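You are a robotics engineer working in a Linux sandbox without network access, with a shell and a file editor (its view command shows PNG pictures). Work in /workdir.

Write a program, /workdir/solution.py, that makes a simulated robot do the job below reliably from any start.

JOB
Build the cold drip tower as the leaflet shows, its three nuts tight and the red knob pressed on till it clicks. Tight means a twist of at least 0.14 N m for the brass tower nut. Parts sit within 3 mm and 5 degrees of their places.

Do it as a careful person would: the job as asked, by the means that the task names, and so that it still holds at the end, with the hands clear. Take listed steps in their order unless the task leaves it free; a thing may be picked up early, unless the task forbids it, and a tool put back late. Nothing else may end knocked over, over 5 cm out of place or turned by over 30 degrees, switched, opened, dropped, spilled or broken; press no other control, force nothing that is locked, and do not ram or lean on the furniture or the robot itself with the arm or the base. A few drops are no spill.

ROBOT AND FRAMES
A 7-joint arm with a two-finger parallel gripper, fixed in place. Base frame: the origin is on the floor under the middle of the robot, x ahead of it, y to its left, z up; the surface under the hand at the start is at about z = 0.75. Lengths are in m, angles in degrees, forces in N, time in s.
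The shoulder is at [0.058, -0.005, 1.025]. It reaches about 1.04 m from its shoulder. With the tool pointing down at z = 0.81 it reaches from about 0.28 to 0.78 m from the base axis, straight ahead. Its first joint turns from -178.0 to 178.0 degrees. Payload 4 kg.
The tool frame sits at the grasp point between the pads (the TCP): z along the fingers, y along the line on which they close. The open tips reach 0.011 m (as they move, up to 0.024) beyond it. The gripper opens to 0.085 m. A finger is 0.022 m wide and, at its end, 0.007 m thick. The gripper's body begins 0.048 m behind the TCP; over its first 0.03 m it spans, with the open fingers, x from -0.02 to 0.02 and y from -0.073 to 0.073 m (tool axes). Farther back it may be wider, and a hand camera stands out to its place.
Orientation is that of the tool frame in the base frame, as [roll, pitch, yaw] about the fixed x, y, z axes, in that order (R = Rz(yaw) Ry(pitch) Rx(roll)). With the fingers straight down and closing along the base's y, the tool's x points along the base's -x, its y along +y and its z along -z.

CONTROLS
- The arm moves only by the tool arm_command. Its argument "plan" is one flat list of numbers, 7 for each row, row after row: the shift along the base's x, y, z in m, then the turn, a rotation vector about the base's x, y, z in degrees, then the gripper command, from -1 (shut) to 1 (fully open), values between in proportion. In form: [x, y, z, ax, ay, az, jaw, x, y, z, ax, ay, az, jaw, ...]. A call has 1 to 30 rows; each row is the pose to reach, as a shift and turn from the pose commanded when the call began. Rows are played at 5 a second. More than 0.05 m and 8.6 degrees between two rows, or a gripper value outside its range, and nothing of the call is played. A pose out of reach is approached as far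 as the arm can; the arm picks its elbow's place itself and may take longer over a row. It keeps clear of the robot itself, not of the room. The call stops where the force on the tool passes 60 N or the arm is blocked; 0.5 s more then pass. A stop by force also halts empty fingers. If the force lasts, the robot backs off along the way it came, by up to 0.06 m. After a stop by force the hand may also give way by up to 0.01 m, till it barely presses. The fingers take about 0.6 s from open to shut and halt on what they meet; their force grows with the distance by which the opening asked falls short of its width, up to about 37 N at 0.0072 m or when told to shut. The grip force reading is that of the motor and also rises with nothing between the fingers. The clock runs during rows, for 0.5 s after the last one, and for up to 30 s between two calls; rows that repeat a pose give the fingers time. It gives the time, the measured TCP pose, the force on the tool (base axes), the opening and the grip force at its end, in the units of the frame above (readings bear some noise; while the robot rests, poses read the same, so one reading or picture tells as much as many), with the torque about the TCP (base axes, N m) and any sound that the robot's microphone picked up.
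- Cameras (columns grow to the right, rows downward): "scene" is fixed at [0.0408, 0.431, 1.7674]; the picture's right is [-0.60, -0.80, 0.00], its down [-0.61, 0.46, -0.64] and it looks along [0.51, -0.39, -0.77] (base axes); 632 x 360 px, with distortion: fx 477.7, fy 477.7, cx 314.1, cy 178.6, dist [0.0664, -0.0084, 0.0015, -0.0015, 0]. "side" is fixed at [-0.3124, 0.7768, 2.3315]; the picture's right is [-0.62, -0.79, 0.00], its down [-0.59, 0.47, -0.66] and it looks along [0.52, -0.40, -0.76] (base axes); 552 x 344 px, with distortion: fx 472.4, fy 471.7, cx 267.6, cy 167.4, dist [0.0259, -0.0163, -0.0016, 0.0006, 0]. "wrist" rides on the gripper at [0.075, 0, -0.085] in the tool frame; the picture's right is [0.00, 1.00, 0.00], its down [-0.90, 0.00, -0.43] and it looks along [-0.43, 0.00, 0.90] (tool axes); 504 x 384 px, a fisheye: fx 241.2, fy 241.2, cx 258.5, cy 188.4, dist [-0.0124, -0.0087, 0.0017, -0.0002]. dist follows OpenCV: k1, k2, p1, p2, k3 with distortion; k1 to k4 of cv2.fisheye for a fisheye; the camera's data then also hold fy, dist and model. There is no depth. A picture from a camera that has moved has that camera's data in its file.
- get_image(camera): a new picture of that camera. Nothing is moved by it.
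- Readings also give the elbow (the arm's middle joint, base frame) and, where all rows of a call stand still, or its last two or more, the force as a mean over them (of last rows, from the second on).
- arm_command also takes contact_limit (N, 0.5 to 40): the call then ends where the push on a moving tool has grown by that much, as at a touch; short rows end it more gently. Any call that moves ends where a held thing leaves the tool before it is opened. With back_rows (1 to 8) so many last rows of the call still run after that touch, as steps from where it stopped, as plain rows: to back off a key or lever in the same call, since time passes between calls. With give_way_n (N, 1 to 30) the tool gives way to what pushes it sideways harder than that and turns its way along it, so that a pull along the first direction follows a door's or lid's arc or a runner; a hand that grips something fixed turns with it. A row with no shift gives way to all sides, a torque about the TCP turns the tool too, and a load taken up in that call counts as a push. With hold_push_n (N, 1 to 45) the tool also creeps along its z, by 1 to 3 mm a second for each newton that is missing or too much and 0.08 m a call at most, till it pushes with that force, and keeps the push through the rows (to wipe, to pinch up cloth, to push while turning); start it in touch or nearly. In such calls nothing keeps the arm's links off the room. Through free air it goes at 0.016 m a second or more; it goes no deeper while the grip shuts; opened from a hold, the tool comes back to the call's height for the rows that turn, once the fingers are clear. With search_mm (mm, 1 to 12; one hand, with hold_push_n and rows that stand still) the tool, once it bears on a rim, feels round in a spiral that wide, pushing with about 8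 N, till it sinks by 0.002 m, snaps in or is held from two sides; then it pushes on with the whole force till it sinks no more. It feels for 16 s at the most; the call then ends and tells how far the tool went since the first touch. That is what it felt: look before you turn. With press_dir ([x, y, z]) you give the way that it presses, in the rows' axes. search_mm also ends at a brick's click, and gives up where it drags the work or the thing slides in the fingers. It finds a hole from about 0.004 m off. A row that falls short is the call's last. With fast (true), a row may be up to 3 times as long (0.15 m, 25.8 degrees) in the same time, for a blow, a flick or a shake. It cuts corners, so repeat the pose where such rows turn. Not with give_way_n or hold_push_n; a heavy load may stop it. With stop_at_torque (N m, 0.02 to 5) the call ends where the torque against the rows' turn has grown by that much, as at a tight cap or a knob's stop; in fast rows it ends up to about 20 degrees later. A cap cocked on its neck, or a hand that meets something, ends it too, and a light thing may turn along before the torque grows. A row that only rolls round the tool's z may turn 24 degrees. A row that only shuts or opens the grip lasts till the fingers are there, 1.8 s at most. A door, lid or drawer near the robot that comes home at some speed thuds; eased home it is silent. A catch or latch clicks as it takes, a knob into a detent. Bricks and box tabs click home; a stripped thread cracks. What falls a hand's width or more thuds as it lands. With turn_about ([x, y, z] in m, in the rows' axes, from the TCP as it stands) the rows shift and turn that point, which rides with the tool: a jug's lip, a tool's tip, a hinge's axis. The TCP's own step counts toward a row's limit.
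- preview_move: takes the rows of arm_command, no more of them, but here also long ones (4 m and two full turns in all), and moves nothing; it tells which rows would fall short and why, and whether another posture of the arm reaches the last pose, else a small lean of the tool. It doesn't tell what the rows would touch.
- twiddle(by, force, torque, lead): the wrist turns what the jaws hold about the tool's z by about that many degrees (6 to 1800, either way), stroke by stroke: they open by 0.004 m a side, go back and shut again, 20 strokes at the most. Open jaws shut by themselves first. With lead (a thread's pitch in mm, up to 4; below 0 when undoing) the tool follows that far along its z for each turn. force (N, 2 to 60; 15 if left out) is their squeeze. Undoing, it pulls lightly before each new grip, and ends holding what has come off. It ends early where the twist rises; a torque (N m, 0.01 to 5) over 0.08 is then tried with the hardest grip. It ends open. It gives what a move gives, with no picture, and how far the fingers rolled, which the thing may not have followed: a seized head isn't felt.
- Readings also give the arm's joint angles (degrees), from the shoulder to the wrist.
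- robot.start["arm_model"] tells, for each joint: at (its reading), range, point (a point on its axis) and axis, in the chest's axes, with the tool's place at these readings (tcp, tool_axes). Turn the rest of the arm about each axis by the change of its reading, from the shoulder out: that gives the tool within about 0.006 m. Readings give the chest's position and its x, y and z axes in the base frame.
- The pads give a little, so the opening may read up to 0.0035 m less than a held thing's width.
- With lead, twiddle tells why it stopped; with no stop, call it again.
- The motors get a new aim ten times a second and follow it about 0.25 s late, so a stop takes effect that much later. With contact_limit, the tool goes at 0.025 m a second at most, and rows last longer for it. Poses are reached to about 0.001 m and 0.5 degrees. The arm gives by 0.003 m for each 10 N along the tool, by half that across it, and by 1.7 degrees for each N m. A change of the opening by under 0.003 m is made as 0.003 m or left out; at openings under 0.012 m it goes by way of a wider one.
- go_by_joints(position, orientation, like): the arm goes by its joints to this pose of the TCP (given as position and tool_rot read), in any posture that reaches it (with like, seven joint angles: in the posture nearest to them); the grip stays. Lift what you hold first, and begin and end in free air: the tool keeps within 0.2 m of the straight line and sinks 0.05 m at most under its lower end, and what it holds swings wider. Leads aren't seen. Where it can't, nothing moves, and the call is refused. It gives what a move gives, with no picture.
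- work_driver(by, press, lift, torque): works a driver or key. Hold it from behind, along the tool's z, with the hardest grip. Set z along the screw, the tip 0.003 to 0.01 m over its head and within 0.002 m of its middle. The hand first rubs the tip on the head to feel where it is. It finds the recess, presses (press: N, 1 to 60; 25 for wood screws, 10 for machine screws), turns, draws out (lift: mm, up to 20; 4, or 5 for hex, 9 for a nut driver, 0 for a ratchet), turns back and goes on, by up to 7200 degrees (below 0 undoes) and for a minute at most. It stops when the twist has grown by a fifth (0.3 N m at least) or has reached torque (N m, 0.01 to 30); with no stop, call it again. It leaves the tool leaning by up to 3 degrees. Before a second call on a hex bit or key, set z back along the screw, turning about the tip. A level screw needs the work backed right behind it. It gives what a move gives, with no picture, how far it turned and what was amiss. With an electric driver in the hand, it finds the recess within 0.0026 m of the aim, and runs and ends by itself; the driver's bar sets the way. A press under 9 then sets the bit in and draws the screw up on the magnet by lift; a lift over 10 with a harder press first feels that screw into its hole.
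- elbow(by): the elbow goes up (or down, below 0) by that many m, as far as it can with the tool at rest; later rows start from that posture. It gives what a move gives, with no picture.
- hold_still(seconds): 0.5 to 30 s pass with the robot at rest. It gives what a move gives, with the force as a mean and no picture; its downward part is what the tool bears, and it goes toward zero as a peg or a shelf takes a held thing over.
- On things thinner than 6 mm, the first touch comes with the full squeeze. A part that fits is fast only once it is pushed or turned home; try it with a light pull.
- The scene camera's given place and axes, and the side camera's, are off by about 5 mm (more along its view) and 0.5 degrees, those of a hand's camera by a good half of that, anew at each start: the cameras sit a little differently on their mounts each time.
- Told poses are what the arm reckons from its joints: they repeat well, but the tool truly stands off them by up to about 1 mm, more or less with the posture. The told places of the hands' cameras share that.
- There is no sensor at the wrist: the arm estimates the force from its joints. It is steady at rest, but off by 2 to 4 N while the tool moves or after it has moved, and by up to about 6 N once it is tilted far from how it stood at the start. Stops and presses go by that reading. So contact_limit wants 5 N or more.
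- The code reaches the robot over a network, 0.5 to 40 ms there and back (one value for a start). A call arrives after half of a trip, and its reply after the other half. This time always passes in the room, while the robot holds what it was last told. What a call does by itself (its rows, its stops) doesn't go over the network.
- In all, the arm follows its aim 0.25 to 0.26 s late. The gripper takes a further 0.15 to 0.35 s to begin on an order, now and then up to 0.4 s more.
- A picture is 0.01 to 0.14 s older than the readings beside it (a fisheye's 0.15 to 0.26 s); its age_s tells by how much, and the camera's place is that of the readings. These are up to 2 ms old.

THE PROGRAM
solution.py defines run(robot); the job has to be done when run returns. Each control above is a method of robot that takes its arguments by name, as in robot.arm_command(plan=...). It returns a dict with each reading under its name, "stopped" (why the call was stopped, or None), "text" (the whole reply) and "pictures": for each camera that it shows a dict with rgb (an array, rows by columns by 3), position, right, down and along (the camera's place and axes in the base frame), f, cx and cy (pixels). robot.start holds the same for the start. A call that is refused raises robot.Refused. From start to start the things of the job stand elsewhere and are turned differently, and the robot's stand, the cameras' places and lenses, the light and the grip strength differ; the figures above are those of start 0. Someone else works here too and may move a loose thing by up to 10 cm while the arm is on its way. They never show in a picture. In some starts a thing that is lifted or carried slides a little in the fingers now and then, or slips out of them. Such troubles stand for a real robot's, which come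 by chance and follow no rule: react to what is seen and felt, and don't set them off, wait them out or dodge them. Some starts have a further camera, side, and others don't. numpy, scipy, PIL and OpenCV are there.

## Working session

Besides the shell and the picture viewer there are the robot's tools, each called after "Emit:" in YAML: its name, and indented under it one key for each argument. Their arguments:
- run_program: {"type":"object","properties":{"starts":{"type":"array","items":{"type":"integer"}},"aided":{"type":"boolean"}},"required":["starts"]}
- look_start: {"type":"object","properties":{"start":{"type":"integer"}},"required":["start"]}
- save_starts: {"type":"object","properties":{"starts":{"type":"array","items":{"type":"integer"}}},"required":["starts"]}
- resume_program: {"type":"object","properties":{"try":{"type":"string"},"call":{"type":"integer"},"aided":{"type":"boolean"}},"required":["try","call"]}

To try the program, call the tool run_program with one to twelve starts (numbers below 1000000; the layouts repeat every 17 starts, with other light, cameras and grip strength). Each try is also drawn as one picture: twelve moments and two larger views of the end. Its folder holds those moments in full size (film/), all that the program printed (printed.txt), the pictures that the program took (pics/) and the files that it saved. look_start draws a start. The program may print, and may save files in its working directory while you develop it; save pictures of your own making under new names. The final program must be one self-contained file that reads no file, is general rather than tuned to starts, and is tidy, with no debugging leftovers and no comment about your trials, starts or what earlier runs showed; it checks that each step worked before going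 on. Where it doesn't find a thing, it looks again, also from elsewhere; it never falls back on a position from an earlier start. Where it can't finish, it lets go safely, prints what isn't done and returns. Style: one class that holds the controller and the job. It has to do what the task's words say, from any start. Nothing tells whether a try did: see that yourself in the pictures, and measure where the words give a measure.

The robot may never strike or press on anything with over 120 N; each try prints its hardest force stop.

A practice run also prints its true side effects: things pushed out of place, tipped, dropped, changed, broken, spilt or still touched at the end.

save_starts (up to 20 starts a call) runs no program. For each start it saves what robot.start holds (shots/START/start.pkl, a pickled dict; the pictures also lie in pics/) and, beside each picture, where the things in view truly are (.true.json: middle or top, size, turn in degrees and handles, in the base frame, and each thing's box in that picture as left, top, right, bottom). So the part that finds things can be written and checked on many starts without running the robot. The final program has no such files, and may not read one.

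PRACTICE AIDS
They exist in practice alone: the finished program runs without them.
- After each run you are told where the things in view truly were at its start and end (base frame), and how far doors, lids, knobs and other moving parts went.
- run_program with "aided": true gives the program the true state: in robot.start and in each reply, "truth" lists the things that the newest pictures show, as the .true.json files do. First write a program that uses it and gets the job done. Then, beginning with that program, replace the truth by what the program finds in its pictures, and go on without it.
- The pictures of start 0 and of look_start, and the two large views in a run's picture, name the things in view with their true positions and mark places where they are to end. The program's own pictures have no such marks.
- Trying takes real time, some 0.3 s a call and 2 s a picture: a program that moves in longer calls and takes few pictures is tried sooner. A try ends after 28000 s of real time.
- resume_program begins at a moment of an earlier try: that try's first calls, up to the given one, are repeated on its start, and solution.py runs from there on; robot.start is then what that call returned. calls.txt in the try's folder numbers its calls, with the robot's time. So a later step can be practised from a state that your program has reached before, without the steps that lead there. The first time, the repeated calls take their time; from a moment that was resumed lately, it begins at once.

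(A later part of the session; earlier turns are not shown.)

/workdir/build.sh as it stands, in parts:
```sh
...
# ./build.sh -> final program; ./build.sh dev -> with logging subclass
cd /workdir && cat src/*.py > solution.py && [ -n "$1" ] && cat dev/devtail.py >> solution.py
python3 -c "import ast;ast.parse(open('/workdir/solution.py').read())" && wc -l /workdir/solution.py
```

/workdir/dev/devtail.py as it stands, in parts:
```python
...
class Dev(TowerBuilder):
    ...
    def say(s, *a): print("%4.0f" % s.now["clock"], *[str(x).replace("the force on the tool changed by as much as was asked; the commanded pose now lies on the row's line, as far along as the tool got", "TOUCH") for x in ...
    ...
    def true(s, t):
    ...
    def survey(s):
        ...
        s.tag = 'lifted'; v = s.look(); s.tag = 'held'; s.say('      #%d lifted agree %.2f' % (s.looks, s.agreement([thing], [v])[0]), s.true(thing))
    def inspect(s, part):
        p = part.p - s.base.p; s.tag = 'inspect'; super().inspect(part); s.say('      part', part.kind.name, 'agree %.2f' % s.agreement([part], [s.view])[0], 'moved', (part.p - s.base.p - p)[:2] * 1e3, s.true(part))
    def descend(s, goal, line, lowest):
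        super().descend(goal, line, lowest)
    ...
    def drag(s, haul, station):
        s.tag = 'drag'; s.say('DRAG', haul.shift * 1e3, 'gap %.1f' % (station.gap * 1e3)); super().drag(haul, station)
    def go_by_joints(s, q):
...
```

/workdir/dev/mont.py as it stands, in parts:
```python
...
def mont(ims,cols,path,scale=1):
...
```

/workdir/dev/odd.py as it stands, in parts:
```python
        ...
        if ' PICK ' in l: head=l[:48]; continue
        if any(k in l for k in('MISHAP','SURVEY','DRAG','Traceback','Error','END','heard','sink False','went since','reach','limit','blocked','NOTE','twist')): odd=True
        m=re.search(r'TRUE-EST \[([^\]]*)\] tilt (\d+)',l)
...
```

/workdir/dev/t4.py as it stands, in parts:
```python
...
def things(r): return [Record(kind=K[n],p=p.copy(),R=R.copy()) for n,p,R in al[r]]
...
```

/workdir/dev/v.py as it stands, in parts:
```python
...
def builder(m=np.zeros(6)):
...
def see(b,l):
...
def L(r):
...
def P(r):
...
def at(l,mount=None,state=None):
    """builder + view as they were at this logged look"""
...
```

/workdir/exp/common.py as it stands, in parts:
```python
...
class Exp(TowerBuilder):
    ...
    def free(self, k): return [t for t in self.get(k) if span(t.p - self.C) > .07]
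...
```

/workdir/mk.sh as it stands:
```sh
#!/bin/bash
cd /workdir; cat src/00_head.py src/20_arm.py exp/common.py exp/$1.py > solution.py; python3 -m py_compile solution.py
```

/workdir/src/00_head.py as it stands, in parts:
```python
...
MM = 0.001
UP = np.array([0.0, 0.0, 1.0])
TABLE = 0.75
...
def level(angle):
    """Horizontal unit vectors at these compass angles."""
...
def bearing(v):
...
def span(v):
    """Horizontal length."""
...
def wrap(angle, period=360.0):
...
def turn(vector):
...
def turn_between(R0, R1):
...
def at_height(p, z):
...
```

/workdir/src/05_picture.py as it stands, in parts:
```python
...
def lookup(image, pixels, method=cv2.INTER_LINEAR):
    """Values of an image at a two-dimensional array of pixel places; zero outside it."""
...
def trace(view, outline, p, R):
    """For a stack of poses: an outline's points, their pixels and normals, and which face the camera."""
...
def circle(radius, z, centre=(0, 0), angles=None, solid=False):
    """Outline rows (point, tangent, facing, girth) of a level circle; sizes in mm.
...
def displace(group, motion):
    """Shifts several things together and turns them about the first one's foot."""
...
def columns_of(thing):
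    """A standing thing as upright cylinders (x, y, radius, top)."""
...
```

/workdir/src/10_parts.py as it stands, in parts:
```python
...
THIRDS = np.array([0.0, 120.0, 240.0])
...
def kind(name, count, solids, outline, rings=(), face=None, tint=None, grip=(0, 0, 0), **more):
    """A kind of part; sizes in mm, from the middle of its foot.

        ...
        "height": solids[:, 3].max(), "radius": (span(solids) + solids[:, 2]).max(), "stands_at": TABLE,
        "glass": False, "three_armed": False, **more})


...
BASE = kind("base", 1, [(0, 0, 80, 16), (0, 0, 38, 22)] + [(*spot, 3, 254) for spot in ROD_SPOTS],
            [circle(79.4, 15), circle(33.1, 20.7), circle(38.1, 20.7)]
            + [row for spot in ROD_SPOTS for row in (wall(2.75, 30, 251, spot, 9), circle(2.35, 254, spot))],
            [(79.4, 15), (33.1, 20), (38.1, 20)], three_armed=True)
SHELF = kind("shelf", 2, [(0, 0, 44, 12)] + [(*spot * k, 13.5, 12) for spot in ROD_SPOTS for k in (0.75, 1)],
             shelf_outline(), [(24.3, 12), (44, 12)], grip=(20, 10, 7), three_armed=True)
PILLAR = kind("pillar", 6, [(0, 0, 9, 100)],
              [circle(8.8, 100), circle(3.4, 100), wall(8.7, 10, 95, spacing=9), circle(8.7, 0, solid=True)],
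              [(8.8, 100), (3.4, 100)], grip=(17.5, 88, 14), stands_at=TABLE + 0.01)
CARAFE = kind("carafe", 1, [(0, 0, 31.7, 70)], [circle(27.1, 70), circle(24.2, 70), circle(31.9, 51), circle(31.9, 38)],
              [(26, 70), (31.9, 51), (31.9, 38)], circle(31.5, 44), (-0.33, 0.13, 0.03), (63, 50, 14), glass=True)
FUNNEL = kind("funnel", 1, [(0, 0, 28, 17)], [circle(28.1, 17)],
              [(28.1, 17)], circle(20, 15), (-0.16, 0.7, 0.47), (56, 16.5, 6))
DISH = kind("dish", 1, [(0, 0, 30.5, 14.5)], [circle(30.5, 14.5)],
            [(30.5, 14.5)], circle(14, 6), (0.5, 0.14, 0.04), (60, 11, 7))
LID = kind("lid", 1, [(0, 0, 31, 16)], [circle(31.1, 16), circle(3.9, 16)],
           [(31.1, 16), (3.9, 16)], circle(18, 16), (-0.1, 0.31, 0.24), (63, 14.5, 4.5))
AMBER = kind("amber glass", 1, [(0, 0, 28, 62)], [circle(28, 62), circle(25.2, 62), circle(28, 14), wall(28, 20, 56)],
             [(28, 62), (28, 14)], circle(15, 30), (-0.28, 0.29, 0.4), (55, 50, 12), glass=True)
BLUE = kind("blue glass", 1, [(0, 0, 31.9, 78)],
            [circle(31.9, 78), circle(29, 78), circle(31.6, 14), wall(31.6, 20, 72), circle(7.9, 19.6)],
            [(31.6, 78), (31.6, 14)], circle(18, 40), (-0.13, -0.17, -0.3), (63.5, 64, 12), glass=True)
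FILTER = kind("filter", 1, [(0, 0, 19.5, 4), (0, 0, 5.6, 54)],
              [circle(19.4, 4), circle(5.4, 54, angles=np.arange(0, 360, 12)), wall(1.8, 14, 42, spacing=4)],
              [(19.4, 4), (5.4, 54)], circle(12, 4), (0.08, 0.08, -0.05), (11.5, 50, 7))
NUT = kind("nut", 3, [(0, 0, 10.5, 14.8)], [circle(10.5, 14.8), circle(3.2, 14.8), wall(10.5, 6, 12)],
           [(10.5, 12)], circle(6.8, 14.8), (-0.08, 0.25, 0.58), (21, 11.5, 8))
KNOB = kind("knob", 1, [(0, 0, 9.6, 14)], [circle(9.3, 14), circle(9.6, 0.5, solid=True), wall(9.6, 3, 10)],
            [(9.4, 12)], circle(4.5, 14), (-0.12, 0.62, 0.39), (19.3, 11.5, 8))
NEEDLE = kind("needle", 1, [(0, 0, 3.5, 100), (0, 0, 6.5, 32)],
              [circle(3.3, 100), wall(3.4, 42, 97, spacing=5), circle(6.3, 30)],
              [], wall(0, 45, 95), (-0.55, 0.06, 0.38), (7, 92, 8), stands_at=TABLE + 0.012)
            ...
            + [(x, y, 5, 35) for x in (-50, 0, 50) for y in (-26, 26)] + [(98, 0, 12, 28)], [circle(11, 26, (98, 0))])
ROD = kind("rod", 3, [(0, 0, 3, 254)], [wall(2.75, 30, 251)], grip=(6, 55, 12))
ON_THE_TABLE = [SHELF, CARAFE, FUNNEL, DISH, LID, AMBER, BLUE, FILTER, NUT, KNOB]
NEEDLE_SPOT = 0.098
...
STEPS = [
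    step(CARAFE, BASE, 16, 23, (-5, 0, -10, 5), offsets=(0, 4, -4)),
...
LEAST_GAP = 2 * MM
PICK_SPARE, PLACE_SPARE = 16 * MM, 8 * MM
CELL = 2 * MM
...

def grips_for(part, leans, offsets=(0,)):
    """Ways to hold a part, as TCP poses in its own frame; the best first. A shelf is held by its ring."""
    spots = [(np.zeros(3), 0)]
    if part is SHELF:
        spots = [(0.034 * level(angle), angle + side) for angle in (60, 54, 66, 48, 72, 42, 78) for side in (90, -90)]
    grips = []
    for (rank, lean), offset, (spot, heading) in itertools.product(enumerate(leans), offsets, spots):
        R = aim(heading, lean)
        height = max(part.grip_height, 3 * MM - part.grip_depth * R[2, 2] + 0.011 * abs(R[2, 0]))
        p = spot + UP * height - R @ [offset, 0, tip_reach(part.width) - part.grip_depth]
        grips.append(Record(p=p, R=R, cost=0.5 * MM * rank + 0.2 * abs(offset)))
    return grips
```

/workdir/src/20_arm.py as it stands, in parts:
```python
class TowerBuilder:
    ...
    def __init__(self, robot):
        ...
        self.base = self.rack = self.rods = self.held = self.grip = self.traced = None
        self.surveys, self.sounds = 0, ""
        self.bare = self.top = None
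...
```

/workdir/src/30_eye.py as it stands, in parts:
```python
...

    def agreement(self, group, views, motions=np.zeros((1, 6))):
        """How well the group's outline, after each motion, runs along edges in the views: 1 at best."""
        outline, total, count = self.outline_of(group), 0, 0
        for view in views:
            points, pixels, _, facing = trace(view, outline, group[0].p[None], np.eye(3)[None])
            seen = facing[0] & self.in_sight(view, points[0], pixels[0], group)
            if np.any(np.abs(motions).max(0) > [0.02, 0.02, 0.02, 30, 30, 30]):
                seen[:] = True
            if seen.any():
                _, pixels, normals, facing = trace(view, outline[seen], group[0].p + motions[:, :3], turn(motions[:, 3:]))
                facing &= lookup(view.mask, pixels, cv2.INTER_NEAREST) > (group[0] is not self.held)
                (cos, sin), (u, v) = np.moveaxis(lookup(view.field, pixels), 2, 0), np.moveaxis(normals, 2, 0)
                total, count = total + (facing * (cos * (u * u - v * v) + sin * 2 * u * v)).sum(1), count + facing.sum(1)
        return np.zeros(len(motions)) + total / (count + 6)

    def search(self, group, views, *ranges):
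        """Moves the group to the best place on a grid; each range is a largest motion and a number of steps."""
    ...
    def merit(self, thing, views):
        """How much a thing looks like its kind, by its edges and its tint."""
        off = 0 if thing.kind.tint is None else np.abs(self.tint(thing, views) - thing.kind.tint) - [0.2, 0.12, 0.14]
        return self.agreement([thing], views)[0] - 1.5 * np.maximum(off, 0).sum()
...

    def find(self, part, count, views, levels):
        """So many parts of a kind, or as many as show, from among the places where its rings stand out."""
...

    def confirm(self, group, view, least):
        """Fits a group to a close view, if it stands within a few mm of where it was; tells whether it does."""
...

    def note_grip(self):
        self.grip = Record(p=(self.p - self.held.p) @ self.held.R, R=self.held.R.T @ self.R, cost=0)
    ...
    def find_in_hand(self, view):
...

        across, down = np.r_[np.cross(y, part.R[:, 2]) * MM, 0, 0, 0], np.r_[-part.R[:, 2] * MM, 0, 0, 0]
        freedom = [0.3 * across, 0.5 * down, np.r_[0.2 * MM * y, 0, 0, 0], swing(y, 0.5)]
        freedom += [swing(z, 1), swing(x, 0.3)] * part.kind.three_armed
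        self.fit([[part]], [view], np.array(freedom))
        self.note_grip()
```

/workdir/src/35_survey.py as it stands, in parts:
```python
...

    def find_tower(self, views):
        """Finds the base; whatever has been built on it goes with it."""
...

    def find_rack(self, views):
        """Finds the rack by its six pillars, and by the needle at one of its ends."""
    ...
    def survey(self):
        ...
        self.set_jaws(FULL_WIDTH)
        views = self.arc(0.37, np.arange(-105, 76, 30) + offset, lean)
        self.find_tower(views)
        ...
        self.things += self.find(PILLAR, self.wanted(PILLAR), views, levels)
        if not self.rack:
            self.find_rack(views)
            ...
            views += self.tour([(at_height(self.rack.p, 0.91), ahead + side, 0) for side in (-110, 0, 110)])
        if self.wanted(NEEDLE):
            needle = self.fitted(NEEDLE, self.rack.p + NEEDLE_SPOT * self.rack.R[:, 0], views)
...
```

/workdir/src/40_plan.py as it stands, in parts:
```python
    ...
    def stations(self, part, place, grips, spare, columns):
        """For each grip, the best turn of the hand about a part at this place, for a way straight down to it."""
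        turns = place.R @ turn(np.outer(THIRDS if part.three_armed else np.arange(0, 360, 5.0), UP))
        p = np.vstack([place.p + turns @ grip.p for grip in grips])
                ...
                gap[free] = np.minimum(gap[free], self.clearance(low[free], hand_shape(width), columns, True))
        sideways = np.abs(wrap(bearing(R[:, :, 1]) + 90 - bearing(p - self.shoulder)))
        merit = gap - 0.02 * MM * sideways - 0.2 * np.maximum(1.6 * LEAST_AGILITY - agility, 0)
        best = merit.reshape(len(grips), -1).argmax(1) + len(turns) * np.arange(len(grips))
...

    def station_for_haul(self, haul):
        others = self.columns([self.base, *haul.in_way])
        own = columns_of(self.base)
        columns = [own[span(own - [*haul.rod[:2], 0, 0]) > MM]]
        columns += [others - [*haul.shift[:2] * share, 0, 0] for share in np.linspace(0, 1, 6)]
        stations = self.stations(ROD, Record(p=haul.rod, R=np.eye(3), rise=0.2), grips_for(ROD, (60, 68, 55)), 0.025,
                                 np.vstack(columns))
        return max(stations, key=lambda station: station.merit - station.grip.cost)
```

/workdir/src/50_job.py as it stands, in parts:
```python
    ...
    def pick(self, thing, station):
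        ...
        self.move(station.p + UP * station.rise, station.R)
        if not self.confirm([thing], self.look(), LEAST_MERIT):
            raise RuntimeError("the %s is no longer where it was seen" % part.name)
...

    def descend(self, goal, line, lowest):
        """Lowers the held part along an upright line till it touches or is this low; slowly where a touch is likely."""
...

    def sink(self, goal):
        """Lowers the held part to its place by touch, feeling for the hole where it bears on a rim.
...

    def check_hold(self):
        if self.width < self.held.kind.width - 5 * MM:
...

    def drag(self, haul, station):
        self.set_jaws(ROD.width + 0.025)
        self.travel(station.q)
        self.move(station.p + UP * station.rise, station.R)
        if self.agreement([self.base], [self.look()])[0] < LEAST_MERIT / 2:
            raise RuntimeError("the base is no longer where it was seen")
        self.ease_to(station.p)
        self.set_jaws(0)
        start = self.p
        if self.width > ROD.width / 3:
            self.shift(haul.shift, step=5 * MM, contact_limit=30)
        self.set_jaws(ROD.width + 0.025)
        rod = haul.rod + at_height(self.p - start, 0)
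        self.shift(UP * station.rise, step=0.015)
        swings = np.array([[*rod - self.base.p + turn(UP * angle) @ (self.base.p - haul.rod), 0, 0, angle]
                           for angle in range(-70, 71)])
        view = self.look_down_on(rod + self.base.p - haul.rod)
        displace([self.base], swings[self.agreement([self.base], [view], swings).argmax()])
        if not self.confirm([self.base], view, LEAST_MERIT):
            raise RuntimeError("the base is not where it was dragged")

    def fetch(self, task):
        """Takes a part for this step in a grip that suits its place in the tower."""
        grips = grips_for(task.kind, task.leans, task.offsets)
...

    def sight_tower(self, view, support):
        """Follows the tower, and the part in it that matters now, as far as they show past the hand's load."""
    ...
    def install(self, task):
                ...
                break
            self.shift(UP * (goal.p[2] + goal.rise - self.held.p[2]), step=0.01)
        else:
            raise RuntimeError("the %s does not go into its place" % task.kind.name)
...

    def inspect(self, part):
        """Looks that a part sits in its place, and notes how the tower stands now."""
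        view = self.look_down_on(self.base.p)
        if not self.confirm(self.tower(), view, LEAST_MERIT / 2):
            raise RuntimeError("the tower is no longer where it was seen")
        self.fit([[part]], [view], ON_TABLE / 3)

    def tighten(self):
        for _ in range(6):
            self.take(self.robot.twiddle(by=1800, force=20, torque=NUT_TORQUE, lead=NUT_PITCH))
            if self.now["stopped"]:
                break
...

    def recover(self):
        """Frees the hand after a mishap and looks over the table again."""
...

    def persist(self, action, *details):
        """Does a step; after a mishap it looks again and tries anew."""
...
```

```bash
cd /workdir/dev && cat t9.py | head -40; cat > t18.py <<'E'
from v import *
G=P('023_start29'); ns=[n for n in range(97,111) if G[n]['tag']=='survey']; b,_=at(G[111]); views=[see(b,G[n]) for n in ns]; b.map_table(views)
b.things=[t for t in b.things if t.kind not in (CARAFE,AMBER)]
for k,p in ((CARAFE,(.035,-.463)),(CARAFE,(.118,-.357)),(AMBER,(.118,-.357)),(AMBER,(.035,-.463))):
    t=b.fitted(k,np.array([*p,0]),views); print(k.name,t.p*1e3,t.merit,b.agreement([t],views),b.tint(t,views), lookup(b.top,cell_of(t.p)[None,None]))
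m=b.ring_map(CARAFE,views,{}); print([lookup(cv2.dilate(m,np.ones((3,3))),cell_of(np.array([[[*p,0]]]))) for p in ((.035,-.463),(.118,-.357))])
cv2.imwrite('/tmp/a.png',np.hstack([b.top*255,b.bare*255])[:700].astype(np.uint8))
E
python3 t18.py
```

```text
from v import *
cal=pickle.load(open('/workdir/tmp/cal.pkl','rb'))
for r in SETS[9:]:
    b=builder(); log=L(r); t0=time.time()
    it=iter(['inner','outer'])
    b.arc=lambda *a:(lambda tag:[see(b,l) for l in log if l['tag']==tag])(next(it)); b.tour=lambda *a:[]; b.set_jaws=lambda w:0
    try: b.survey()
    except RuntimeError as e: print(r,e); continue
    T=truth0(r); e=[min(span(t.p-u.p) for u in b.things if u.kind is t.kind) if b.loose(t.kind) or t.kind is BASE else 1 for t in T]
    print(r,(b.mount-cal[r][0])*[1e3,1e3,1e3,1,1,1],'maxerr %.1f'%(max(e)*1e3),len(b.things),'%.0fs'%(time.time()-t0),' '.join('%s %.2f'%(t.kind.name[:3],t.merit) for t in b.things if t is not b.rack and t.kind is not PILLAR))
    b.now=START
    if b.rod_distances().max()>FARTHEST_ROD:
        H=b.hauls(); print('   hauls',len(H),[(h.shift[:2]*1e3,[t.kind.name for t in h.in_way],round(b.station_for_haul(h).gap*1e3,1)) for h in H[:3]])
carafe [  34.72 -463.4   750.  ] 0.4011438501201105 [0.57] [-0.01  0.21  0.1 ] [[1]]
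carafe [ 118.06 -357.41  750.  ] 0.45795692987645564 [0.37] [-0.4   0.18  0.21] [[1]]
amber glass [ 118.24 -356.88  750.  ] 0.7424970568917246 [0.65] [-0.37  0.3   0.38] [[1]]
amber glass [  35.62 -462.54  750.  ] -0.45286056094726923 [0.36] [ 0.04  0.03 -0.02] [[1]]
[array([[0.57]], dtype=float32), array([[0.53]], dtype=float32)]
```

```bash
cd /workdir/dev && cat > t19.py <<'E'
from v import *
from collections import defaultdict
S=defaultdict(lambda:defaultdict(list))
for r in sys.argv[1:]:
  G=P(r); I=[n for n,l in G.items() if l['tag']=='inspect']
  for i,n in enumerate(I):
    if n+1 not in G: continue
    b,v=at(G[n],state={'things':[(a,p,R,pl,False) for a,p,R,pl,h in G[n+1]['things']]}); k=len(b.tower())-2; task=STEPS[k]
    prev=[x for x in G[I[i-1]]['things'] if x[3]] if i else []
    t=min([t for t in b.tower() if t.kind is task.kind],key=lambda t:(abs(t.p[2]-task.seat)>.02, any(x[0]==t.kind.name and np.linalg.norm(x[1]-t.p)<.02 for x in prev)))
    def score(t,b,v,dz=0):
        u=Record(**vars(t)); u.p=t.p+UP*dz; keep=b.things; b.things=[x for x in keep if x is not t]+[u]
        b.search([u],[v],([2*MM,0,0,0,0,0],2),([0,2*MM,0,0,0,0],2)); b.fit([[u]],[v],ON_TABLE/3); a=b.agreement([u],[v])[0]; b.things=keep; return a
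    key='%02d %s'%(k,task.kind.name[:6])
    S[key]['here'].append(score(t,b,v)); S[key]['high'].append(score(t,b,v,min(task.entry-t.p[2],.012)))
    if i:
        b2,v2=at(G[I[i-1]],state={'things':[(a,p,R,pl,False) for a,p,R,pl,h in G[I[i-1]+1]['things']]}); S[key]['absent'].append(score(t,b2,v2))
for k in sorted(S): print(k,*['%s %s'%(a,' '.join('%2d'%(100*x) for x in S[k][a])) for a in ('here','high','absent')],sep=' | ')
E
python3 t19.py 023_start{18,19,20,22,24,29}
```

```text
00 carafe | here 76 77 75 82 83 83 | high 74 75 74 80 81 82 | absent 
01 funnel | here 80 81 74 84 83 81 | high 76 76 69 82 81 79 | absent 77 75 78 77 82 80
02 pillar | here 49 49 46 42 44 50 | high 50 52 44 41 43 50 | absent  7  7  8 -16 -8 -8
03 pillar | here 51 42 49 37 34 54 | high 51 40 50 34 31 54 | absent  0 -3  0 12 -5 -15
04 pillar | here 39 50 50 39 51 45 | high 37 47 48 36 48 41 | absent -14 -8 -9 -2  3 -9
05 shelf | here 84 84 86 86 84 85 | high 49 53 53 60 61 54 | absent 21 28 24 30 28 21
06 amber  | here 70 76 77 79 84 76 | high 64 67 68 70 71 68 | absent 28 37 38 32 36 19
07 filter | here 79 78 80 80 79 80 | high 70 68 77 77 79 73 | absent 24 18 28 25 29 20
08 dish | here 74 70 71 74 80 52 | high 68 63 64 72 76 49 | absent 43 39 42 53 57 57
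09 pillar | here 61 59 57 63 66 61 | high 55 54 60 48 49 57 | absent  0  4  1  4  6  3
10 pillar | here 55 54 63 56 52 64 | high 52 49 55 45 52 50 | absent -1  2  4  1  2  0
11 pillar | here 52 62 67 52 47 61 | high 46 42 47 37 37 54 | absent  0  8  2 -4  2  7
12 shelf | here 76 71 75 83 81 74 | high 22 26 29 28 25 25 | absent 19 20 20 23 22 28
13 nut | here 49 64 57 71 63 | high 42 57 49 55 55 | absent 17 33 26 21 15
14 nut | here 61 49 55 70 68 | high 68 64 64 69 67 | absent 17 15 20 25 24
15 nut | here 57 39 71 54 | high 63 64 70 66 | absent 23 22 12 26
16 blue g | here 78 82 84 87 | high 63 60 67 62 | absent 11 10 19 10
17 needle | here 55 63 58 51 | high 59 61 54 48 | absent 39 28 55 38
18 lid | here 74 71 78 73 | high 63 65 62 65 | absent 58 52 60 60
```

```bash
cd /workdir && cp -r src /tmp/src_023 && python3 - <<'E'
import re
def sub(f,a,b,n=1):
    s=open(f).read(); assert s.count(a)>=1,(f,a); open(f,'w').write(s.replace(a,b) if n==0 else s.replace(a,b,n))
def between(f,a,b,new):
    s=open(f).read(); i=s.index(a); j=s.index(b,i) if b else len(s); open(f,'w').write(s[:i]+new+s[j:])

# ---- parts
f='src/10_parts.py'
sub(f,'''"glass": False, "three_armed": False, **more})''','''"glass": False, "three_armed": False, "turns": np.arange(0, 360, 5.0), **more})''')
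sub(f,'grip=(20, 10, 7), three_armed=True)','grip=(20, 10, 7), three_armed=True, turns=THIRDS)')
sub(f,'[(0, 0, 31.7, 70)]','[(0, 0, 31.7, 62), (0, 0, 27.1, 70)]')
sub(f,'(56, 16.5, 6))','(56, 14.7, 6))')
sub(f,'(63, 14.5, 4.5))','(63, 13, 5))')
sub(f,'grip=(6, 55, 12))','grip=(6, 50, 16), turns=np.zeros(1))')
sub(f,'ON_THE_TABLE = [SHELF, CARAFE, FUNNEL, DISH, LID, AMBER, BLUE, FILTER, NUT, KNOB]',
'''LOOKALIKES = [[SHELF], [CARAFE, FUNNEL, DISH, LID, AMBER, BLUE], [FILTER, NUT, KNOB]]
ON_THE_TABLE = sum(LOOKALIKES, [])''')
sub(f,'''PICK_SPARE, PLACE_SPARE''','''SIGHT_LINE = np.array([(75 * k, 0, -85 * k, 7) for k in np.linspace(0.25, 1, 10)]) * MM
PICK_SPARE, PLACE_SPARE''')
between(f,'def grips_for','    grips = []','''def grips_for(part, leans, offsets=(0,)):
    """Ways to hold a part, as TCP poses in its own frame.

    A shelf is held by its ring, and a rod with the pads facing the way that it is to be dragged."""
    spots = [(np.zeros(3), 0, 0)]
    if part is SHELF:
        spots = [(0.034 * level(60 + off), 60 + off + side, 0.1 * abs(off))
                 for off in range(-18, 19, 6) for side in (90, -90)]
    if part is ROD:
        spots = [(np.zeros(3), side + off, 0.1 * abs(off)) for off in range(-50, 51, 10) for side in (90, -90)]
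''')
sub(f,'(spot, heading) in','(spot, heading, cost) in')
sub(f,'cost=0.5 * MM * rank + 0.2 * abs(offset)','cost=(cost + 0.5 * rank) * MM + 0.2 * abs(offset)')

# ---- eye
f='src/30_eye.py'
between(f,'    def agreement','    def search','''    def agreement(self, group, views, motions=np.zeros((1, 6))):
        """How well the group's outline, after each motion, runs along edges in the views: 1 at best."""
        outline, total, count = self.outline_of(group), np.zeros(len(motions)), np.zeros(len(motions))
        for view in views:
            points, pixels, _, facing = trace(view, outline, group[0].p[None], np.eye(3)[None])
            seen = facing[0] & self.in_sight(view, points[0], pixels[0], group) | (np.abs(motions[:, 3:]).max() > 30)
            for batch in np.array_split(np.arange(len(motions)), len(motions) // 100 + 1) if seen.any() else ():
                poses = group[0].p + motions[batch, :3], turn(motions[batch, 3:])
                _, pixels, normals, facing = trace(view, outline[seen], *poses)
                facing &= lookup(view.mask, pixels, cv2.INTER_NEAREST) > (group[0] is not self.held)
                (cos, sin), (u, v) = np.moveaxis(lookup(view.field, pixels), 2, 0), np.moveaxis(normals, 2, 0)
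                total[batch] += (facing * (cos * (u * u - v * v) + sin * 2 * u * v)).sum(1)
                count[batch] += facing.sum(1)
        return total / (count + 6)

''')
sub(f,'- [0.2, 0.12, 0.14]','- [0.28, 0.12, 0.14]')
between(f,'    def find(self','    def note_grip','''    def find(self, parts, views, levels):
        """Adds as many parts of these kinds as are missing and show, from the places where their rings stand out."""
        found = []
        for part in filter(self.missing, parts):
            likely = self.ring_map(part, views, levels) * (1 if part is BASE else self.top)
            self.paint(likely, self.columns(), 0.7 * part.solids[0, 2], -1)
            for _ in range(part.count + 3 + len(parts)):
                spot = MAP[np.unravel_index(likely.argmax(), likely.shape)]
                self.paint(likely, [(*spot[:2], 0, 0)], max(part.radius, 0.02), -1)
                found.append(self.fitted(part, spot, views))
        for thing in sorted(found, key=lambda thing: -thing.merit):
            columns = self.columns()
            apart = np.all(span(columns[:, :2] - thing.p[:2]) > columns[:, 2] + 0.5 * thing.kind.solids[0, 2])
            if apart and thing.merit > LEAST_MERIT and self.missing(thing.kind):
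                self.things.append(thing)

    def align(self, group, views, reach=5 * MM):
        """Fits a group that stands within this reach of where it was; tells how well it fits."""
        steps = 5 if reach <= 5 * MM else int(reach / 1.5 / MM)
        ranges = [([reach, 0, 0, 0, 0, 0], steps), ([0, reach, 0, 0, 0, 0], steps)]
        self.search(group, views, *ranges, *[([0, 0, 0, 0, 0, 0.6 * reach / MM], steps // 2)] * group[0].kind.three_armed)
        self.fit([group], views, ON_TABLE)
        return self.agreement(group, views)[0]

''')
between(f,'        across, down = np.r_[np.cross(y','        freedom = [0.3','''        across, down = np.r_[np.cross(y, part.R[:, 2]) * MM, 0, 0, 0], np.r_[-part.R[:, 2] * MM, 0, 0, 0]
        slips = np.array(list(itertools.product(np.arange(-1, 13, 0.5), range(-8, 9) if part.kind.three_armed else [0])))
        motions = slips @ [down, swing(UP, 1)]
        merit = self.agreement([part], [view], motions)
        if merit.max() > merit[np.abs(slips).max(1) <= 1].max() + 0.065:
            displace([part], motions[merit.argmax()])
''')
sub(f,'freedom += [swing(z, 1), swing(x, 0.3)]','freedom += [swing(UP, 1), swing(x, 0.3)]')

# ---- survey
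f='src/35_survey.py'
between(f,'    def find_tower','    def find_rack','''    def missing(self, part):
        return part.count - sum(thing.kind is part for thing in self.things)

    def find_tower(self, views):
        """Finds the base, near its last place or anywhere else; whatever has been built on it goes with it."""
        others, tower, self.things = self.things, self.tower(), []
        self.find([BASE], views, {})
        found, self.things = self.things, others
        if not tower:
            if not found:
                raise RuntimeError("the base is not to be seen")
            self.things = tower = found
            self.base, self.base.placed = found[0], True
        best = -1, None, None
        for guess in [Record(**vars(self.base)), *found]:
            self.put_tower(guess.p, guess.R)
            near = sorted(views, key=lambda view: span(view.eye - guess.p))[:3]
            best = max(best, (self.align(tower, near, 10 * MM), self.base.p, self.base.R), key=lambda entry: entry[0])
        self.put_tower(*best[1:])
        if best[0] < LEAST_MERIT / 2:
            raise RuntimeError("the tower is not to be seen")

    def put_tower(self, p, R):
        displace(self.tower(), np.r_[p - self.base.p, 0, 0, wrap(bearing(R[:, 0]) - bearing(self.base.R[:, 0]), 120)])

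    def views_of_tower(self):
        heading = bearing(self.base.p - self.shoulder)
        over = at_height(self.base.p - 0.12 * level(heading), self.tower_top() + 0.07)
        return self.tour([(over + side * level(heading + 90), heading, 10) for side in (-0.1, 0, 0.1)])

''')
between(f,'        views = self.arc(0.37','        if not self.rack:','''        views, levels, fresh = self.arc(0.37, np.arange(-105, 76, 30) + offset, lean), {}, not self.calibrated
        self.find_tower(views)
        self.fit([self.tower()], views, ON_TABLE, (6, 4, 3, 2, 1.5), calibrate=fresh)
        self.map_table(views)
        views += self.arc(0.51, bearing(self.base.p - self.shoulder) + np.arange(60, -61, -20) + offset, lean)
        self.things = self.tower()
        self.fit([self.tower()], views, ON_TABLE, (6, 4, 3, 2, 1.5), calibrate=fresh)
        self.map_table(views)
        self.find([PILLAR], views, levels)
''')
between(f,'        if self.wanted(NEEDLE)',None,'''        if self.missing(NEEDLE):
            needle = self.fitted(NEEDLE, self.rack.p + NEEDLE_SPOT * self.rack.R[:, 0], views)
            self.things += [needle] * bool(needle.merit > LEAST_MERIT / 2)
        self.things.append(self.rack)
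        for parts in LOOKALIKES:
            self.find(parts, views, levels)
        apart = [[thing] for thing in self.things if not thing.placed and thing is not self.rack]
        self.fit([self.tower(), *apart], views, ON_TABLE, (3, 2, 1.5, 1.25), calibrate=fresh)
        self.map_table(views)
        self.calibrated = True
''')
sub('src/20_arm.py','self.surveys, self.sounds = 0, ""','self.surveys, self.calibrated, self.sounds = 0, False, ""')

# ---- plan
f='src/40_plan.py'
sub(f,'np.outer(THIRDS if part.three_armed else np.arange(0, 360, 5.0), UP)','np.outer(part.turns, UP)')
sub(f,'''        sideways = np.abs(wrap(bearing(R[:, :, 1]) + 90 - bearing(p - self.shoulder)))
        merit = gap - 0.02''','''        merit, free, liked = gap.copy(), gap > LEAST_GAP, 0
        if spare == PICK_SPARE and free.any():
            blind = self.clearance(low[free], SIGHT_LINE, columns) < 0
            merit[free] -= 0.8 * blind * (gap[free] - LEAST_GAP)
            liked = (0, 0, 45, -45)[self.surveys % 4]
        sideways = np.abs(wrap(bearing(R[:, :, 1]) + 90 - bearing(p - self.shoulder) - liked))
        merit -= 0.02''')
sub(f,'''merit -= 0.02 * MM * sideways - 0.2 *''','''merit -= 0.02 * MM * sideways + 0.2 *''')
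between(f,'    def station_for_haul',None,'''    def station_for_haul(self, haul):
        """Where to grip the rod so that the hand is free all the way, while the base swings in behind it."""
        others, own = self.columns([self.base, *haul.in_way]), columns_of(self.base)
        own = own[span(own - [*haul.rod[:2], 0, 0]) > MM]
        columns = [others - [*haul.shift[:2] * share, 0, 0] for share in np.linspace(0, 1, 6)]
        for angle in np.linspace(0, wrap(bearing(haul.shift) - bearing(haul.rod - self.base.p)), 4):
            columns.append(np.c_[(own[:, :2] - haul.rod[:2]) @ turn(UP * angle)[:2, :2].T + haul.rod[:2], own[:, 2:]])
        grips, R = grips_for(ROD, (60, 68, 55)), turn(UP * bearing(haul.shift))
        starts = self.stations(ROD, Record(p=haul.rod, R=R, rise=0.23), grips, ROD_SPARE, np.vstack(columns))
        ends = self.stations(ROD, Record(p=haul.rod + haul.shift, R=R, rise=0.23), grips, ROD_SPARE, [])
        for start, end in zip(starts, ends):
            start.gap, start.merit = min(start.gap, end.gap), min(start.merit, end.merit)
        return max(starts, key=lambda station: station.merit - station.grip.cost)
''')
sub('src/10_parts.py','PICK_SPARE, PLACE_SPARE = 16 * MM, 8 * MM','PICK_SPARE, PLACE_SPARE, ROD_SPARE = 16 * MM, 8 * MM, 25 * MM')

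# ---- job
f='src/50_job.py'
sub(f,'if not self.confirm([thing], self.look(), LEAST_MERIT):','if self.align([thing], [self.look()]) < LEAST_MERIT:',0)
between(f,'    def sink','    def check_hold','''    def bear_down(self, radius=0.0, **options):
        """Pushes the held part down lightly, going once round a circle of this radius."""
        circuit = [np.r_[radius * level(angle), 0, 0, 0] for angle in range(0, 361, 60)] if radius else []
        self.play(circuit + [np.zeros(6)] * 4, hold_push_n=8, press_dir=[0, 0, -1], **options)
        self.check_hold()

    def coax(self, goal, slack):
        """Tries to get a part on that bears short of its place, gentlest means first; tells whether it sank."""
        start = self.p[2]
        self.bear_down()
        if self.p[2] > start - 1.5 * MM:
            self.find_in_hand(self.look())
            if self.held.p[2] < goal.p[2] + 2 * MM or goal.entry == goal.p[2]:
                return False
            self.bear_down(1.5 * MM)
        for _ in range(2):
            if self.p[2] > start - 1.5 * MM and self.held.p[2] > goal.p[2] + slack:
                self.bear_down(search_mm=4)
        return self.p[2] < start - 1.5 * MM

    def sink(self, goal):
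        """Lowers the held part to its place by touch; tells whether it got there."""
        part, line = self.held, goal.p
        slack = np.clip((goal.entry - goal.p[2]) / 2, 2 * MM, 6 * MM)
        self.descend(goal, line, goal.entry + 5 * MM)
        while part.p[2] > goal.p[2] + 1.5 * MM:
            before = part.p[2]
            self.descend(goal, line, goal.p[2] - 4 * MM)
            self.check_hold()
            if part.p[2] > max(before - 1.5 * MM, goal.p[2] + 1.5 * MM):
                if not self.coax(goal, slack):
                    return part.p[2] < goal.p[2] + slack or goal.entry == goal.p[2]
                line = part.p + (goal.p - part.p) * min(1, 1.2 * MM / (span(goal.p - part.p) + 1e-9))
        return True

''')
sub(f,'''        if not self.confirm([thing], self.look(), LEAST_MERIT):''' if False else '''        if self.align([thing], [self.look()]) < LEAST_MERIT:
            raise RuntimeError("the %s does not stand''','''        if self.align([thing], [self.look()]) < LEAST_MERIT:
            raise RuntimeError("the %s does not stand''')
between(f,'    def drag(','    def fetch','''    def drag(self, haul, station):
        """Drags the base by a rod, and looks where it ended."""
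        self.set_jaws(ROD.width + ROD_SPARE)
        self.travel(station.q)
        self.move(station.p + UP * station.rise, station.R)
        if self.agreement([self.base], [self.look()])[0] < LEAST_MERIT / 2:
            raise RuntimeError("the base is no longer where it was seen")
        self.ease_to(station.p)
        self.set_jaws(0)
        if self.width < ROD.width / 3:
            raise RuntimeError("the fingers did not close on the rod")
        try:
            self.shift(haul.shift, step=5 * MM, contact_limit=40)
        finally:
            way = at_height(self.p - station.p, 0)
            veer = wrap(bearing(haul.shift) - bearing(haul.rod - self.base.p))
            swing = turn(UP * veer * (1 - np.exp(-span(way) / 0.12)))
            self.put_tower(haul.rod + way + swing @ (self.base.p - haul.rod), swing @ self.base.R)
        self.set_jaws(ROD.width + ROD_SPARE)
        self.shift(UP * station.rise, step=0.015)
        self.find_tower(self.views_of_tower())

''')
sub(f,'''            self.shift(UP * (goal.p[2] + goal.rise - self.held.p[2]), step=0.01)
''','''            if not self.shift(UP * (goal.p[2] + goal.rise - self.held.p[2]), step=5 * MM, contact_limit=18):
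                raise RuntimeError("the %s is stuck" % task.kind.name)
''')
between(f,'    def inspect','    def tighten','''    def inspect(self, part):
        """Looks that a part sits in its place, and notes how the tower stands now."""
        views = [self.look_down_on(self.base.p)]
        if self.align(self.tower(), views, 10 * MM) < 1.6 * LEAST_MERIT or self.align([part], views, 2 * MM) < LEAST_MERIT:
            views = self.views_of_tower()
            self.find_tower(views)
            if self.align([part], views, 2 * MM) < LEAST_MERIT / 2:
                part.placed = False
                raise RuntimeError("the %s is not in its place" % part.kind.name)

''')
between(f,'    def persist',None,'''    def next_job(self):
        """Does the next thing that is to be done."""
        if not self.calibrated:
            self.survey()
        elif self.rods is None:
            self.draw_base_in()
        else:
            task = STEPS[len(self.tower()) - 1]
            self.fetch(task)
            self.install(task)

    def work(self):
        """Goes through the leaflet; after a mishap it looks again and tries anew."""
        mishaps = 0
        while len(self.tower()) <= len(STEPS) and mishaps < 6:
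            try:
                if mishaps:
                    self.recover()
                self.next_job()
                mishaps = 0
            except RuntimeError as mishap:
                print("Mishap:", mishap)
                mishaps += 1
        if mishaps:
            print("Not done:", ", ".join(task.kind.name for task in STEPS[max(len(self.tower()) - 1, 0):]))
        self.shift(UP * 0.03)


def run(robot):
    TowerBuilder(robot).work()
''')

# ---- dev
f='dev/devtail.py'
between(f,'    def confirm','    def sight_tower','''    def align(s, group, views, reach=5 * MM):
        p, R = group[0].p, group[0].R; a = super().align(group, views, reach); t = group[0]
        s.say('   #%d confirm' % s.looks, t.kind.name, len(group), 'agree %.2f' % a, 'moved', (t.p - p)[:2] * 1e3, '%.1f' % turn_between(R, t.R)[2], s.true(t)); return a
    def bear_down(s, radius=0.0, **k):
        p = s.p; super().bear_down(radius, **k); s.say('      BEAR', radius * 1e3, 'search' if k else '', (s.p - p) * 1e3, 'foot %.1f' % (s.held.p[2] * 1e3), 'F', s.force)
''')
between(f,'    def inspect','    def descend','''    def inspect(s, part):
        s.tag = 'inspect'; super().inspect(part)
''')
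between(f,'    def persist','    def recover','''    def next_job(s):
        try: super().next_job()
        except RuntimeError as e: s.say('MISHAP', e); raise
''')
sub(f,"'gap %.1f' % (station.gap * 1e3)); super().drag","'gap %.1f' % (station.gap * 1e3), 'off %.0f' % wrap(bearing(station.R[:, 1]) - bearing(haul.shift), 180), np.degrees(station.q).round()); super().drag")
E
sed -i "s/'went since',/'BEAR',/" dev/odd.py
./build.sh dev; cat dev/t7.py dev/t10.py
```

```text
1406 /workdir/solution.py
from v import *
for r in (.42,.47,.52,.56,.58):
  for yaw in (0,30,60,90):
    b=builder(); b.room[:]=1; b.base=Record(kind=BASE,p=np.array([b.shoulder[0]+r,0,TABLE]),R=turn(UP*yaw),placed=True); b.things=[b.base]; b.now=dict(b.now); b.now['joint angles']=[0,10,0,90,0,60,0]
    b.rods=ROD_CIRCLE*level(THIRDS[np.argsort(-b.rod_distances())]); row=[]
    for task in STEPS:
        g=b.seat_of(task); G=grips_for(task.kind,task.leans,task.offsets); S=b.stations(task.kind,g,G,PLACE_SPARE,b.columns(g.around)); s=max(S,key=lambda s:s.merit-s.grip.cost)
        row.append('%2d/%2d/%d'%(max(s.gap*1e3,-9),round(np.degrees(np.arctan2(s.R[2,0],-s.R[2,2]))),b.agility(s.q[None])[0]*100)); b.things.append(Record(kind=task.kind,p=g.p,R=g.R,placed=True))
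    print(r,'%2d'%yaw,' '.join(row),flush=True)
from v import *
cal=pickle.load(open('/workdir/tmp/cal.pkl','rb'))
for r in ('021_start12','009_start2','009_start7','009_start4'):
    b=builder(); log=L(r); t0=time.time()
    it=iter(['inner','outer'] if r[1]=='2' else ['survey','tower'])
    b.arc=lambda *a:(lambda tag:[see(b,l) for l in log if l['tag']==tag])(next(it)); b.tour=lambda *a:[]; b.set_jaws=lambda w:0
    try: b.survey()
    except RuntimeError as e: print(r,e); continue
    b.now=START
    for k in range(3):
      if b.rod_distances().max()>FARTHEST_ROD:
        H=b.hauls(); print(r,'hauls',len(H),[(h.shift[:2]*1e3,[t.kind.name for t in h.in_way],'%.2f'%h.cost,round(b.station_for_haul(h).gap*1e3,1)) for h in H[:3]])
        for t in H[0].in_way: print('   spot',t.kind.name,t.p,b.free_spot(t,H[0].lane).p); t.p=b.free_spot(t,H[0].lane).p
        b.base.p=b.base.p+H[0].shift
```

```bash
cd /workdir/dev && sed -i 's/for r in (.42,.47,.52,.56,.58)/for r in (.45,.53,.58)/; s/for yaw in (0,30,60,90)/for yaw in (0,40,80)/' t7.py && (python3 t7.py > /tmp/t7.txt 2>&1 &) ; python3 t9.py 2>&1 | cut -c1-250; cat /tmp/t7.txt
```

```text
021_start0 [-0.39 -0.65 -0.23 -0.02  0.   -0.04] maxerr 1.6 22 16s bas 0.45 nee 0.31 she 0.89 she 0.82 fun 0.91 dis 0.91 lid 0.80 amb 0.70 car 0.60 blu 0.38 nut 0.78 nut 0.75 kno 0.58 nut 0.53 fil 0.52
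   hauls 39 [(array([-42.1 , -35.39]), [], np.float64(12.0)), (array([-44.95, -53.66]), [], np.float64(12.0)), (array([-38.33,  32.1 ]), ['knob'], np.float64(12.0))]
021_start17 [-0.3  -0.72 -0.33 -0.01  0.01 -0.03] maxerr 1.5 22 14s bas 0.61 nee 0.32 she 0.88 she 0.81 dis 0.91 fun 0.89 lid 0.78 amb 0.67 car 0.57 blu 0.28 nut 0.76 nut 0.74 kno 0.57 fil 0.49 nut 0.48
   hauls 39 [(array([-42.04, -35.46]), [], np.float64(12.0)), (array([-44.85, -53.74]), [], np.float64(12.0)), (array([-38.39,  32.04]), ['knob'], np.float64(12.0))]
021_start9 [ 0.93 -0.05 -0.31  0.07 -0.03  0.09] maxerr 2.3 22 15s bas 0.68 nee 0.48 she 0.90 she 0.87 dis 0.92 lid 0.78 fun 0.73 amb 0.68 car 0.52 blu 0.34 nut 0.68 nut 0.66 kno 0.66 nut 0.58 fil 0.45
021_start10 [ 0.29 -0.47 -0.31  0.04 -0.02  0.02] maxerr 1.4 22 15s bas 0.70 nee 0.38 she 0.87 she 0.87 dis 0.92 lid 0.79 fun 0.70 car 0.59 amb 0.55 blu 0.35 nut 0.74 nut 0.73 nut 0.72 kno 0.62 fil 0.56
   hauls 39 [(array([-22.04,  55.8 ]), ['nut'], np.float64(12.0)), (array([-28.78,  46.87]), ['nut'], np.float64(12.0)), (array([-36.48,  41.16]), ['nut'], np.float64(12.0))]
021_start11 [ 0.25 -0.88 -0.36 -0.02 -0.03 -0.01] maxerr 1.8 22 15s bas 0.46 nee 0.48 she 0.88 she 0.80 dis 0.96 fun 0.89 lid 0.80 amb 0.69 car 0.54 blu 0.45 nut 0.72 nut 0.67 kno 0.62 nut 0.52 fil 0.45
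021_start12 [ 1.36 -0.18  0.15  0.01 -0.03  0.12] maxerr 3.2 22 15s bas 0.66 nee 0.51 she 0.92 she 0.87 dis 0.96 fun 0.90 lid 0.81 amb 0.71 car 0.61 blu 0.36 nut 0.80 nut 0.79 kno 0.65 nut 0.60 fil 0.53
   hauls 28 [(array([-61.8, -50.8]), ['nut'], np.float64(12.0)), (array([-48.79, -56.96]), ['nut'], np.float64(12.0)), (array([-38.15, -64.57]), ['nut'], np.float64(12.0))]
021_start13 [ 0.65 -0.43 -0.48  0.03 -0.    0.07] maxerr 1.4 22 15s bas 0.64 nee 0.40 she 0.87 she 0.85 dis 0.94 fun 0.89 lid 0.79 amb 0.72 car 0.60 blu 0.46 nut 0.77 nut 0.72 nut 0.65 kno 0.62 fil 0.59
021_start14 [-0.55 -0.33 -0.08 -0.03  0.01 -0.04] maxerr 2.4 21 14s bas 0.68 nee 0.41 she 0.86 she 0.85 dis 0.92 fun 0.90 lid 0.83 amb 0.72 car 0.60 blu 0.55 nut 0.71 nut 0.67 fil 0.64 kno 0.60
   hauls 39 [(array([-7.27, 29.1 ]), [], np.float64(11.2)), (array([-28.84,   8.25]), [], np.float64(11.2)), (array([ 4.16, 39.78]), [], np.float64(10.4))]
021_start15 [ 0.25 -0.18  0.18 -0.   -0.03 -0.  ] maxerr 2.0 22 15s bas 0.72 nee 0.42 she 0.86 she 0.85 dis 0.95 fun 0.87 lid 0.79 amb 0.72 car 0.60 blu 0.56 kno 0.76 nut 0.74 nut 0.70 nut 0.59 fil 0.51
021_start16 [-0.4  -0.61 -0.22 -0.01 -0.01 -0.05] maxerr 1.5 22 15s bas 0.58 nee 0.46 she 0.89 she 0.85 dis 0.90 fun 0.89 lid 0.78 amb 0.69 car 0.56 blu 0.50 nut 0.80 kno 0.71 fil 0.54 nut 0.35 nut 0.28
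0.45  0  8/-5/12  9/-5/12  5/58/11  5/58/11  5/58/11  2/ 0/11 12/ 0/12 12/ 0/12 12/ 0/12  5/25/10  5/25/9  5/25/9 12/15/12  7/ 0/10  7/ 0/13  7/ 0/13 12/10/12 12/ 0/10 12/10/12  6/ 0/11
0.45 40  8/-5/11  9/-5/12  5/58/10  5/58/8  5/58/11  2/ 0/12 12/ 0/12 12/ 0/12 12/ 0/12  5/25/10  5/25/9  5/25/9 12/15/11  7/ 0/11  7/ 0/12  7/ 0/13 12/10/12 12/ 0/10 12/10/12  6/ 0/11
0.45 80  8/-5/11  9/-5/12  5/58/10  5/58/8  5/58/11  2/ 0/12 12/ 0/12 12/ 0/12 12/ 0/12  5/25/10  5/25/9  5/25/9 12/15/11  7/ 0/11  7/ 0/12  7/ 0/13 12/10/12 12/ 0/10 12/10/12  6/ 0/11
0.53  0  8/-5/9  9/-5/9  5/58/9  5/58/6  5/58/6  2/ 0/9 12/ 0/9 12/ 0/9 12/ 0/10  5/25/10  5/25/10  5/25/10 12/15/11  7/ 0/7  7/ 0/11  7/ 0/11 12/10/10 12/ 0/6 12/10/10  6/ 0/8
0.53 40  8/-5/9  9/-5/9  5/58/10  5/58/6  5/58/8  2/ 0/10 12/ 0/9 12/ 0/9 12/ 0/10  5/25/10  5/25/11  5/25/10 12/15/11  7/ 0/8  7/ 0/9  7/ 0/11 12/10/10 12/ 0/6 12/10/10  6/ 0/8
0.53 80  8/-5/9  9/-5/9  5/58/10  5/58/6  5/58/8  2/ 0/10 12/ 0/9 12/ 0/9 12/ 0/10  5/25/10  5/25/11  5/25/10 12/15/11  7/ 0/8  7/ 0/9  7/ 0/11 12/10/10 12/ 0/6 12/10/10  6/ 0/8
0.58  0  8/-5/7  9/-5/7  5/58/6  5/58/6  5/58/6  2/ 0/7 12/ 0/7 12/ 0/7 12/ 0/8  5/25/9  5/25/11  5/25/11 12/15/9  7/ 0/3  7/ 0/9  7/ 0/9 12/10/9 12/ 8/6 12/10/8  6/ 0/6
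0.58 40  8/-5/6  9/-5/7  5/58/9  5/58/6  5/58/7  2/ 0/8 12/ 0/7 12/ 0/7 12/ 0/8  5/25/9  5/25/10  5/25/10 12/15/10  7/ 0/5  7/ 0/7  7/ 0/10 12/10/9 12/ 8/6 12/10/8  6/ 0/6
0.58 80  8/-5/6  9/-5/7  5/58/10  5/58/6  5/58/7  2/ 0/8 12/ 0/7 12/ 0/7 12/ 0/8  5/25/9  5/25/10  5/25/10 12/15/10  7/ 0/5  7/ 0/7  7/ 0/10 12/10/9 12/ 8/6 12/10/8  6/ 0/6
```

```bash
cd /workdir/dev && cat > t20.py <<'E'
from v import *
ims=[]
for r in ('021_start14','021_start16'):
    b=builder(); log=L(r); it=iter(['inner','outer']); V=[]
    def arc(*a):
        tag=next(it); v=[see(b,l) for l in log if l['tag']==tag]; V.extend(v); return v
    b.arc=arc; b.tour=lambda *a:[]; b.set_jaws=lambda w:0; b.survey()
    V=[see(b,l) for l in log if l['tag'] in('inner','outer')]
    acc=np.zeros((*MAP.shape[:2],3)); w=np.zeros(MAP.shape[:2])
    for win,im,wt in b.from_above(V,TABLE+.01): acc[win]+=im*(wt**3)[...,None]; w[win]+=wt**3
    im=np.uint8(np.clip(acc/(w[...,None]+1e-6)*1.2,0,255)).copy()
    cv2.drawContours(im,cv2.findContours(b.top,cv2.RETR_EXTERNAL,cv2.CHAIN_APPROX_SIMPLE)[0],-1,(0,255,0),1)
    for t in b.things:
        if t.kind in (NUT,KNOB): cv2.circle(im,cell_of(t.p).astype(int).tolist(),12,(255,0,255),1); print(r,t.kind.name,t.p,round(t.merit,2),b.agreement([t],V),b.tint(t,V))
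    ims.append(im[20:900,130:700])
mont(ims,2,'/tmp/a.png')
E
python3 t20.py
```

```text
021_start14 nut [ 0.57 -0.33  0.75] 0.71 [0.58] [0.05 0.23 0.51]
021_start14 nut [ 0.12 -0.71  0.75] 0.67 [0.63] [0.1  0.3  0.65]
021_start14 knob [ 0.39 -0.65  0.75] 0.6 [0.54] [-0.02  0.5   0.29]
021_start16 nut [ 0.31 -0.39  0.75] 0.8 [0.77] [0.02 0.29 0.68]
021_start16 knob [ 0.3  -0.47  0.75] 0.71 [0.67] [-0.07  0.61  0.4 ]
021_start16 nut [ 0.61 -0.45  0.75] 0.35 [0.52] [0.18 0.13 0.24]
021_start16 nut [ 0.56 -0.47  0.75] 0.28 [0.56] [0.18 0.11 0.2 ]
```

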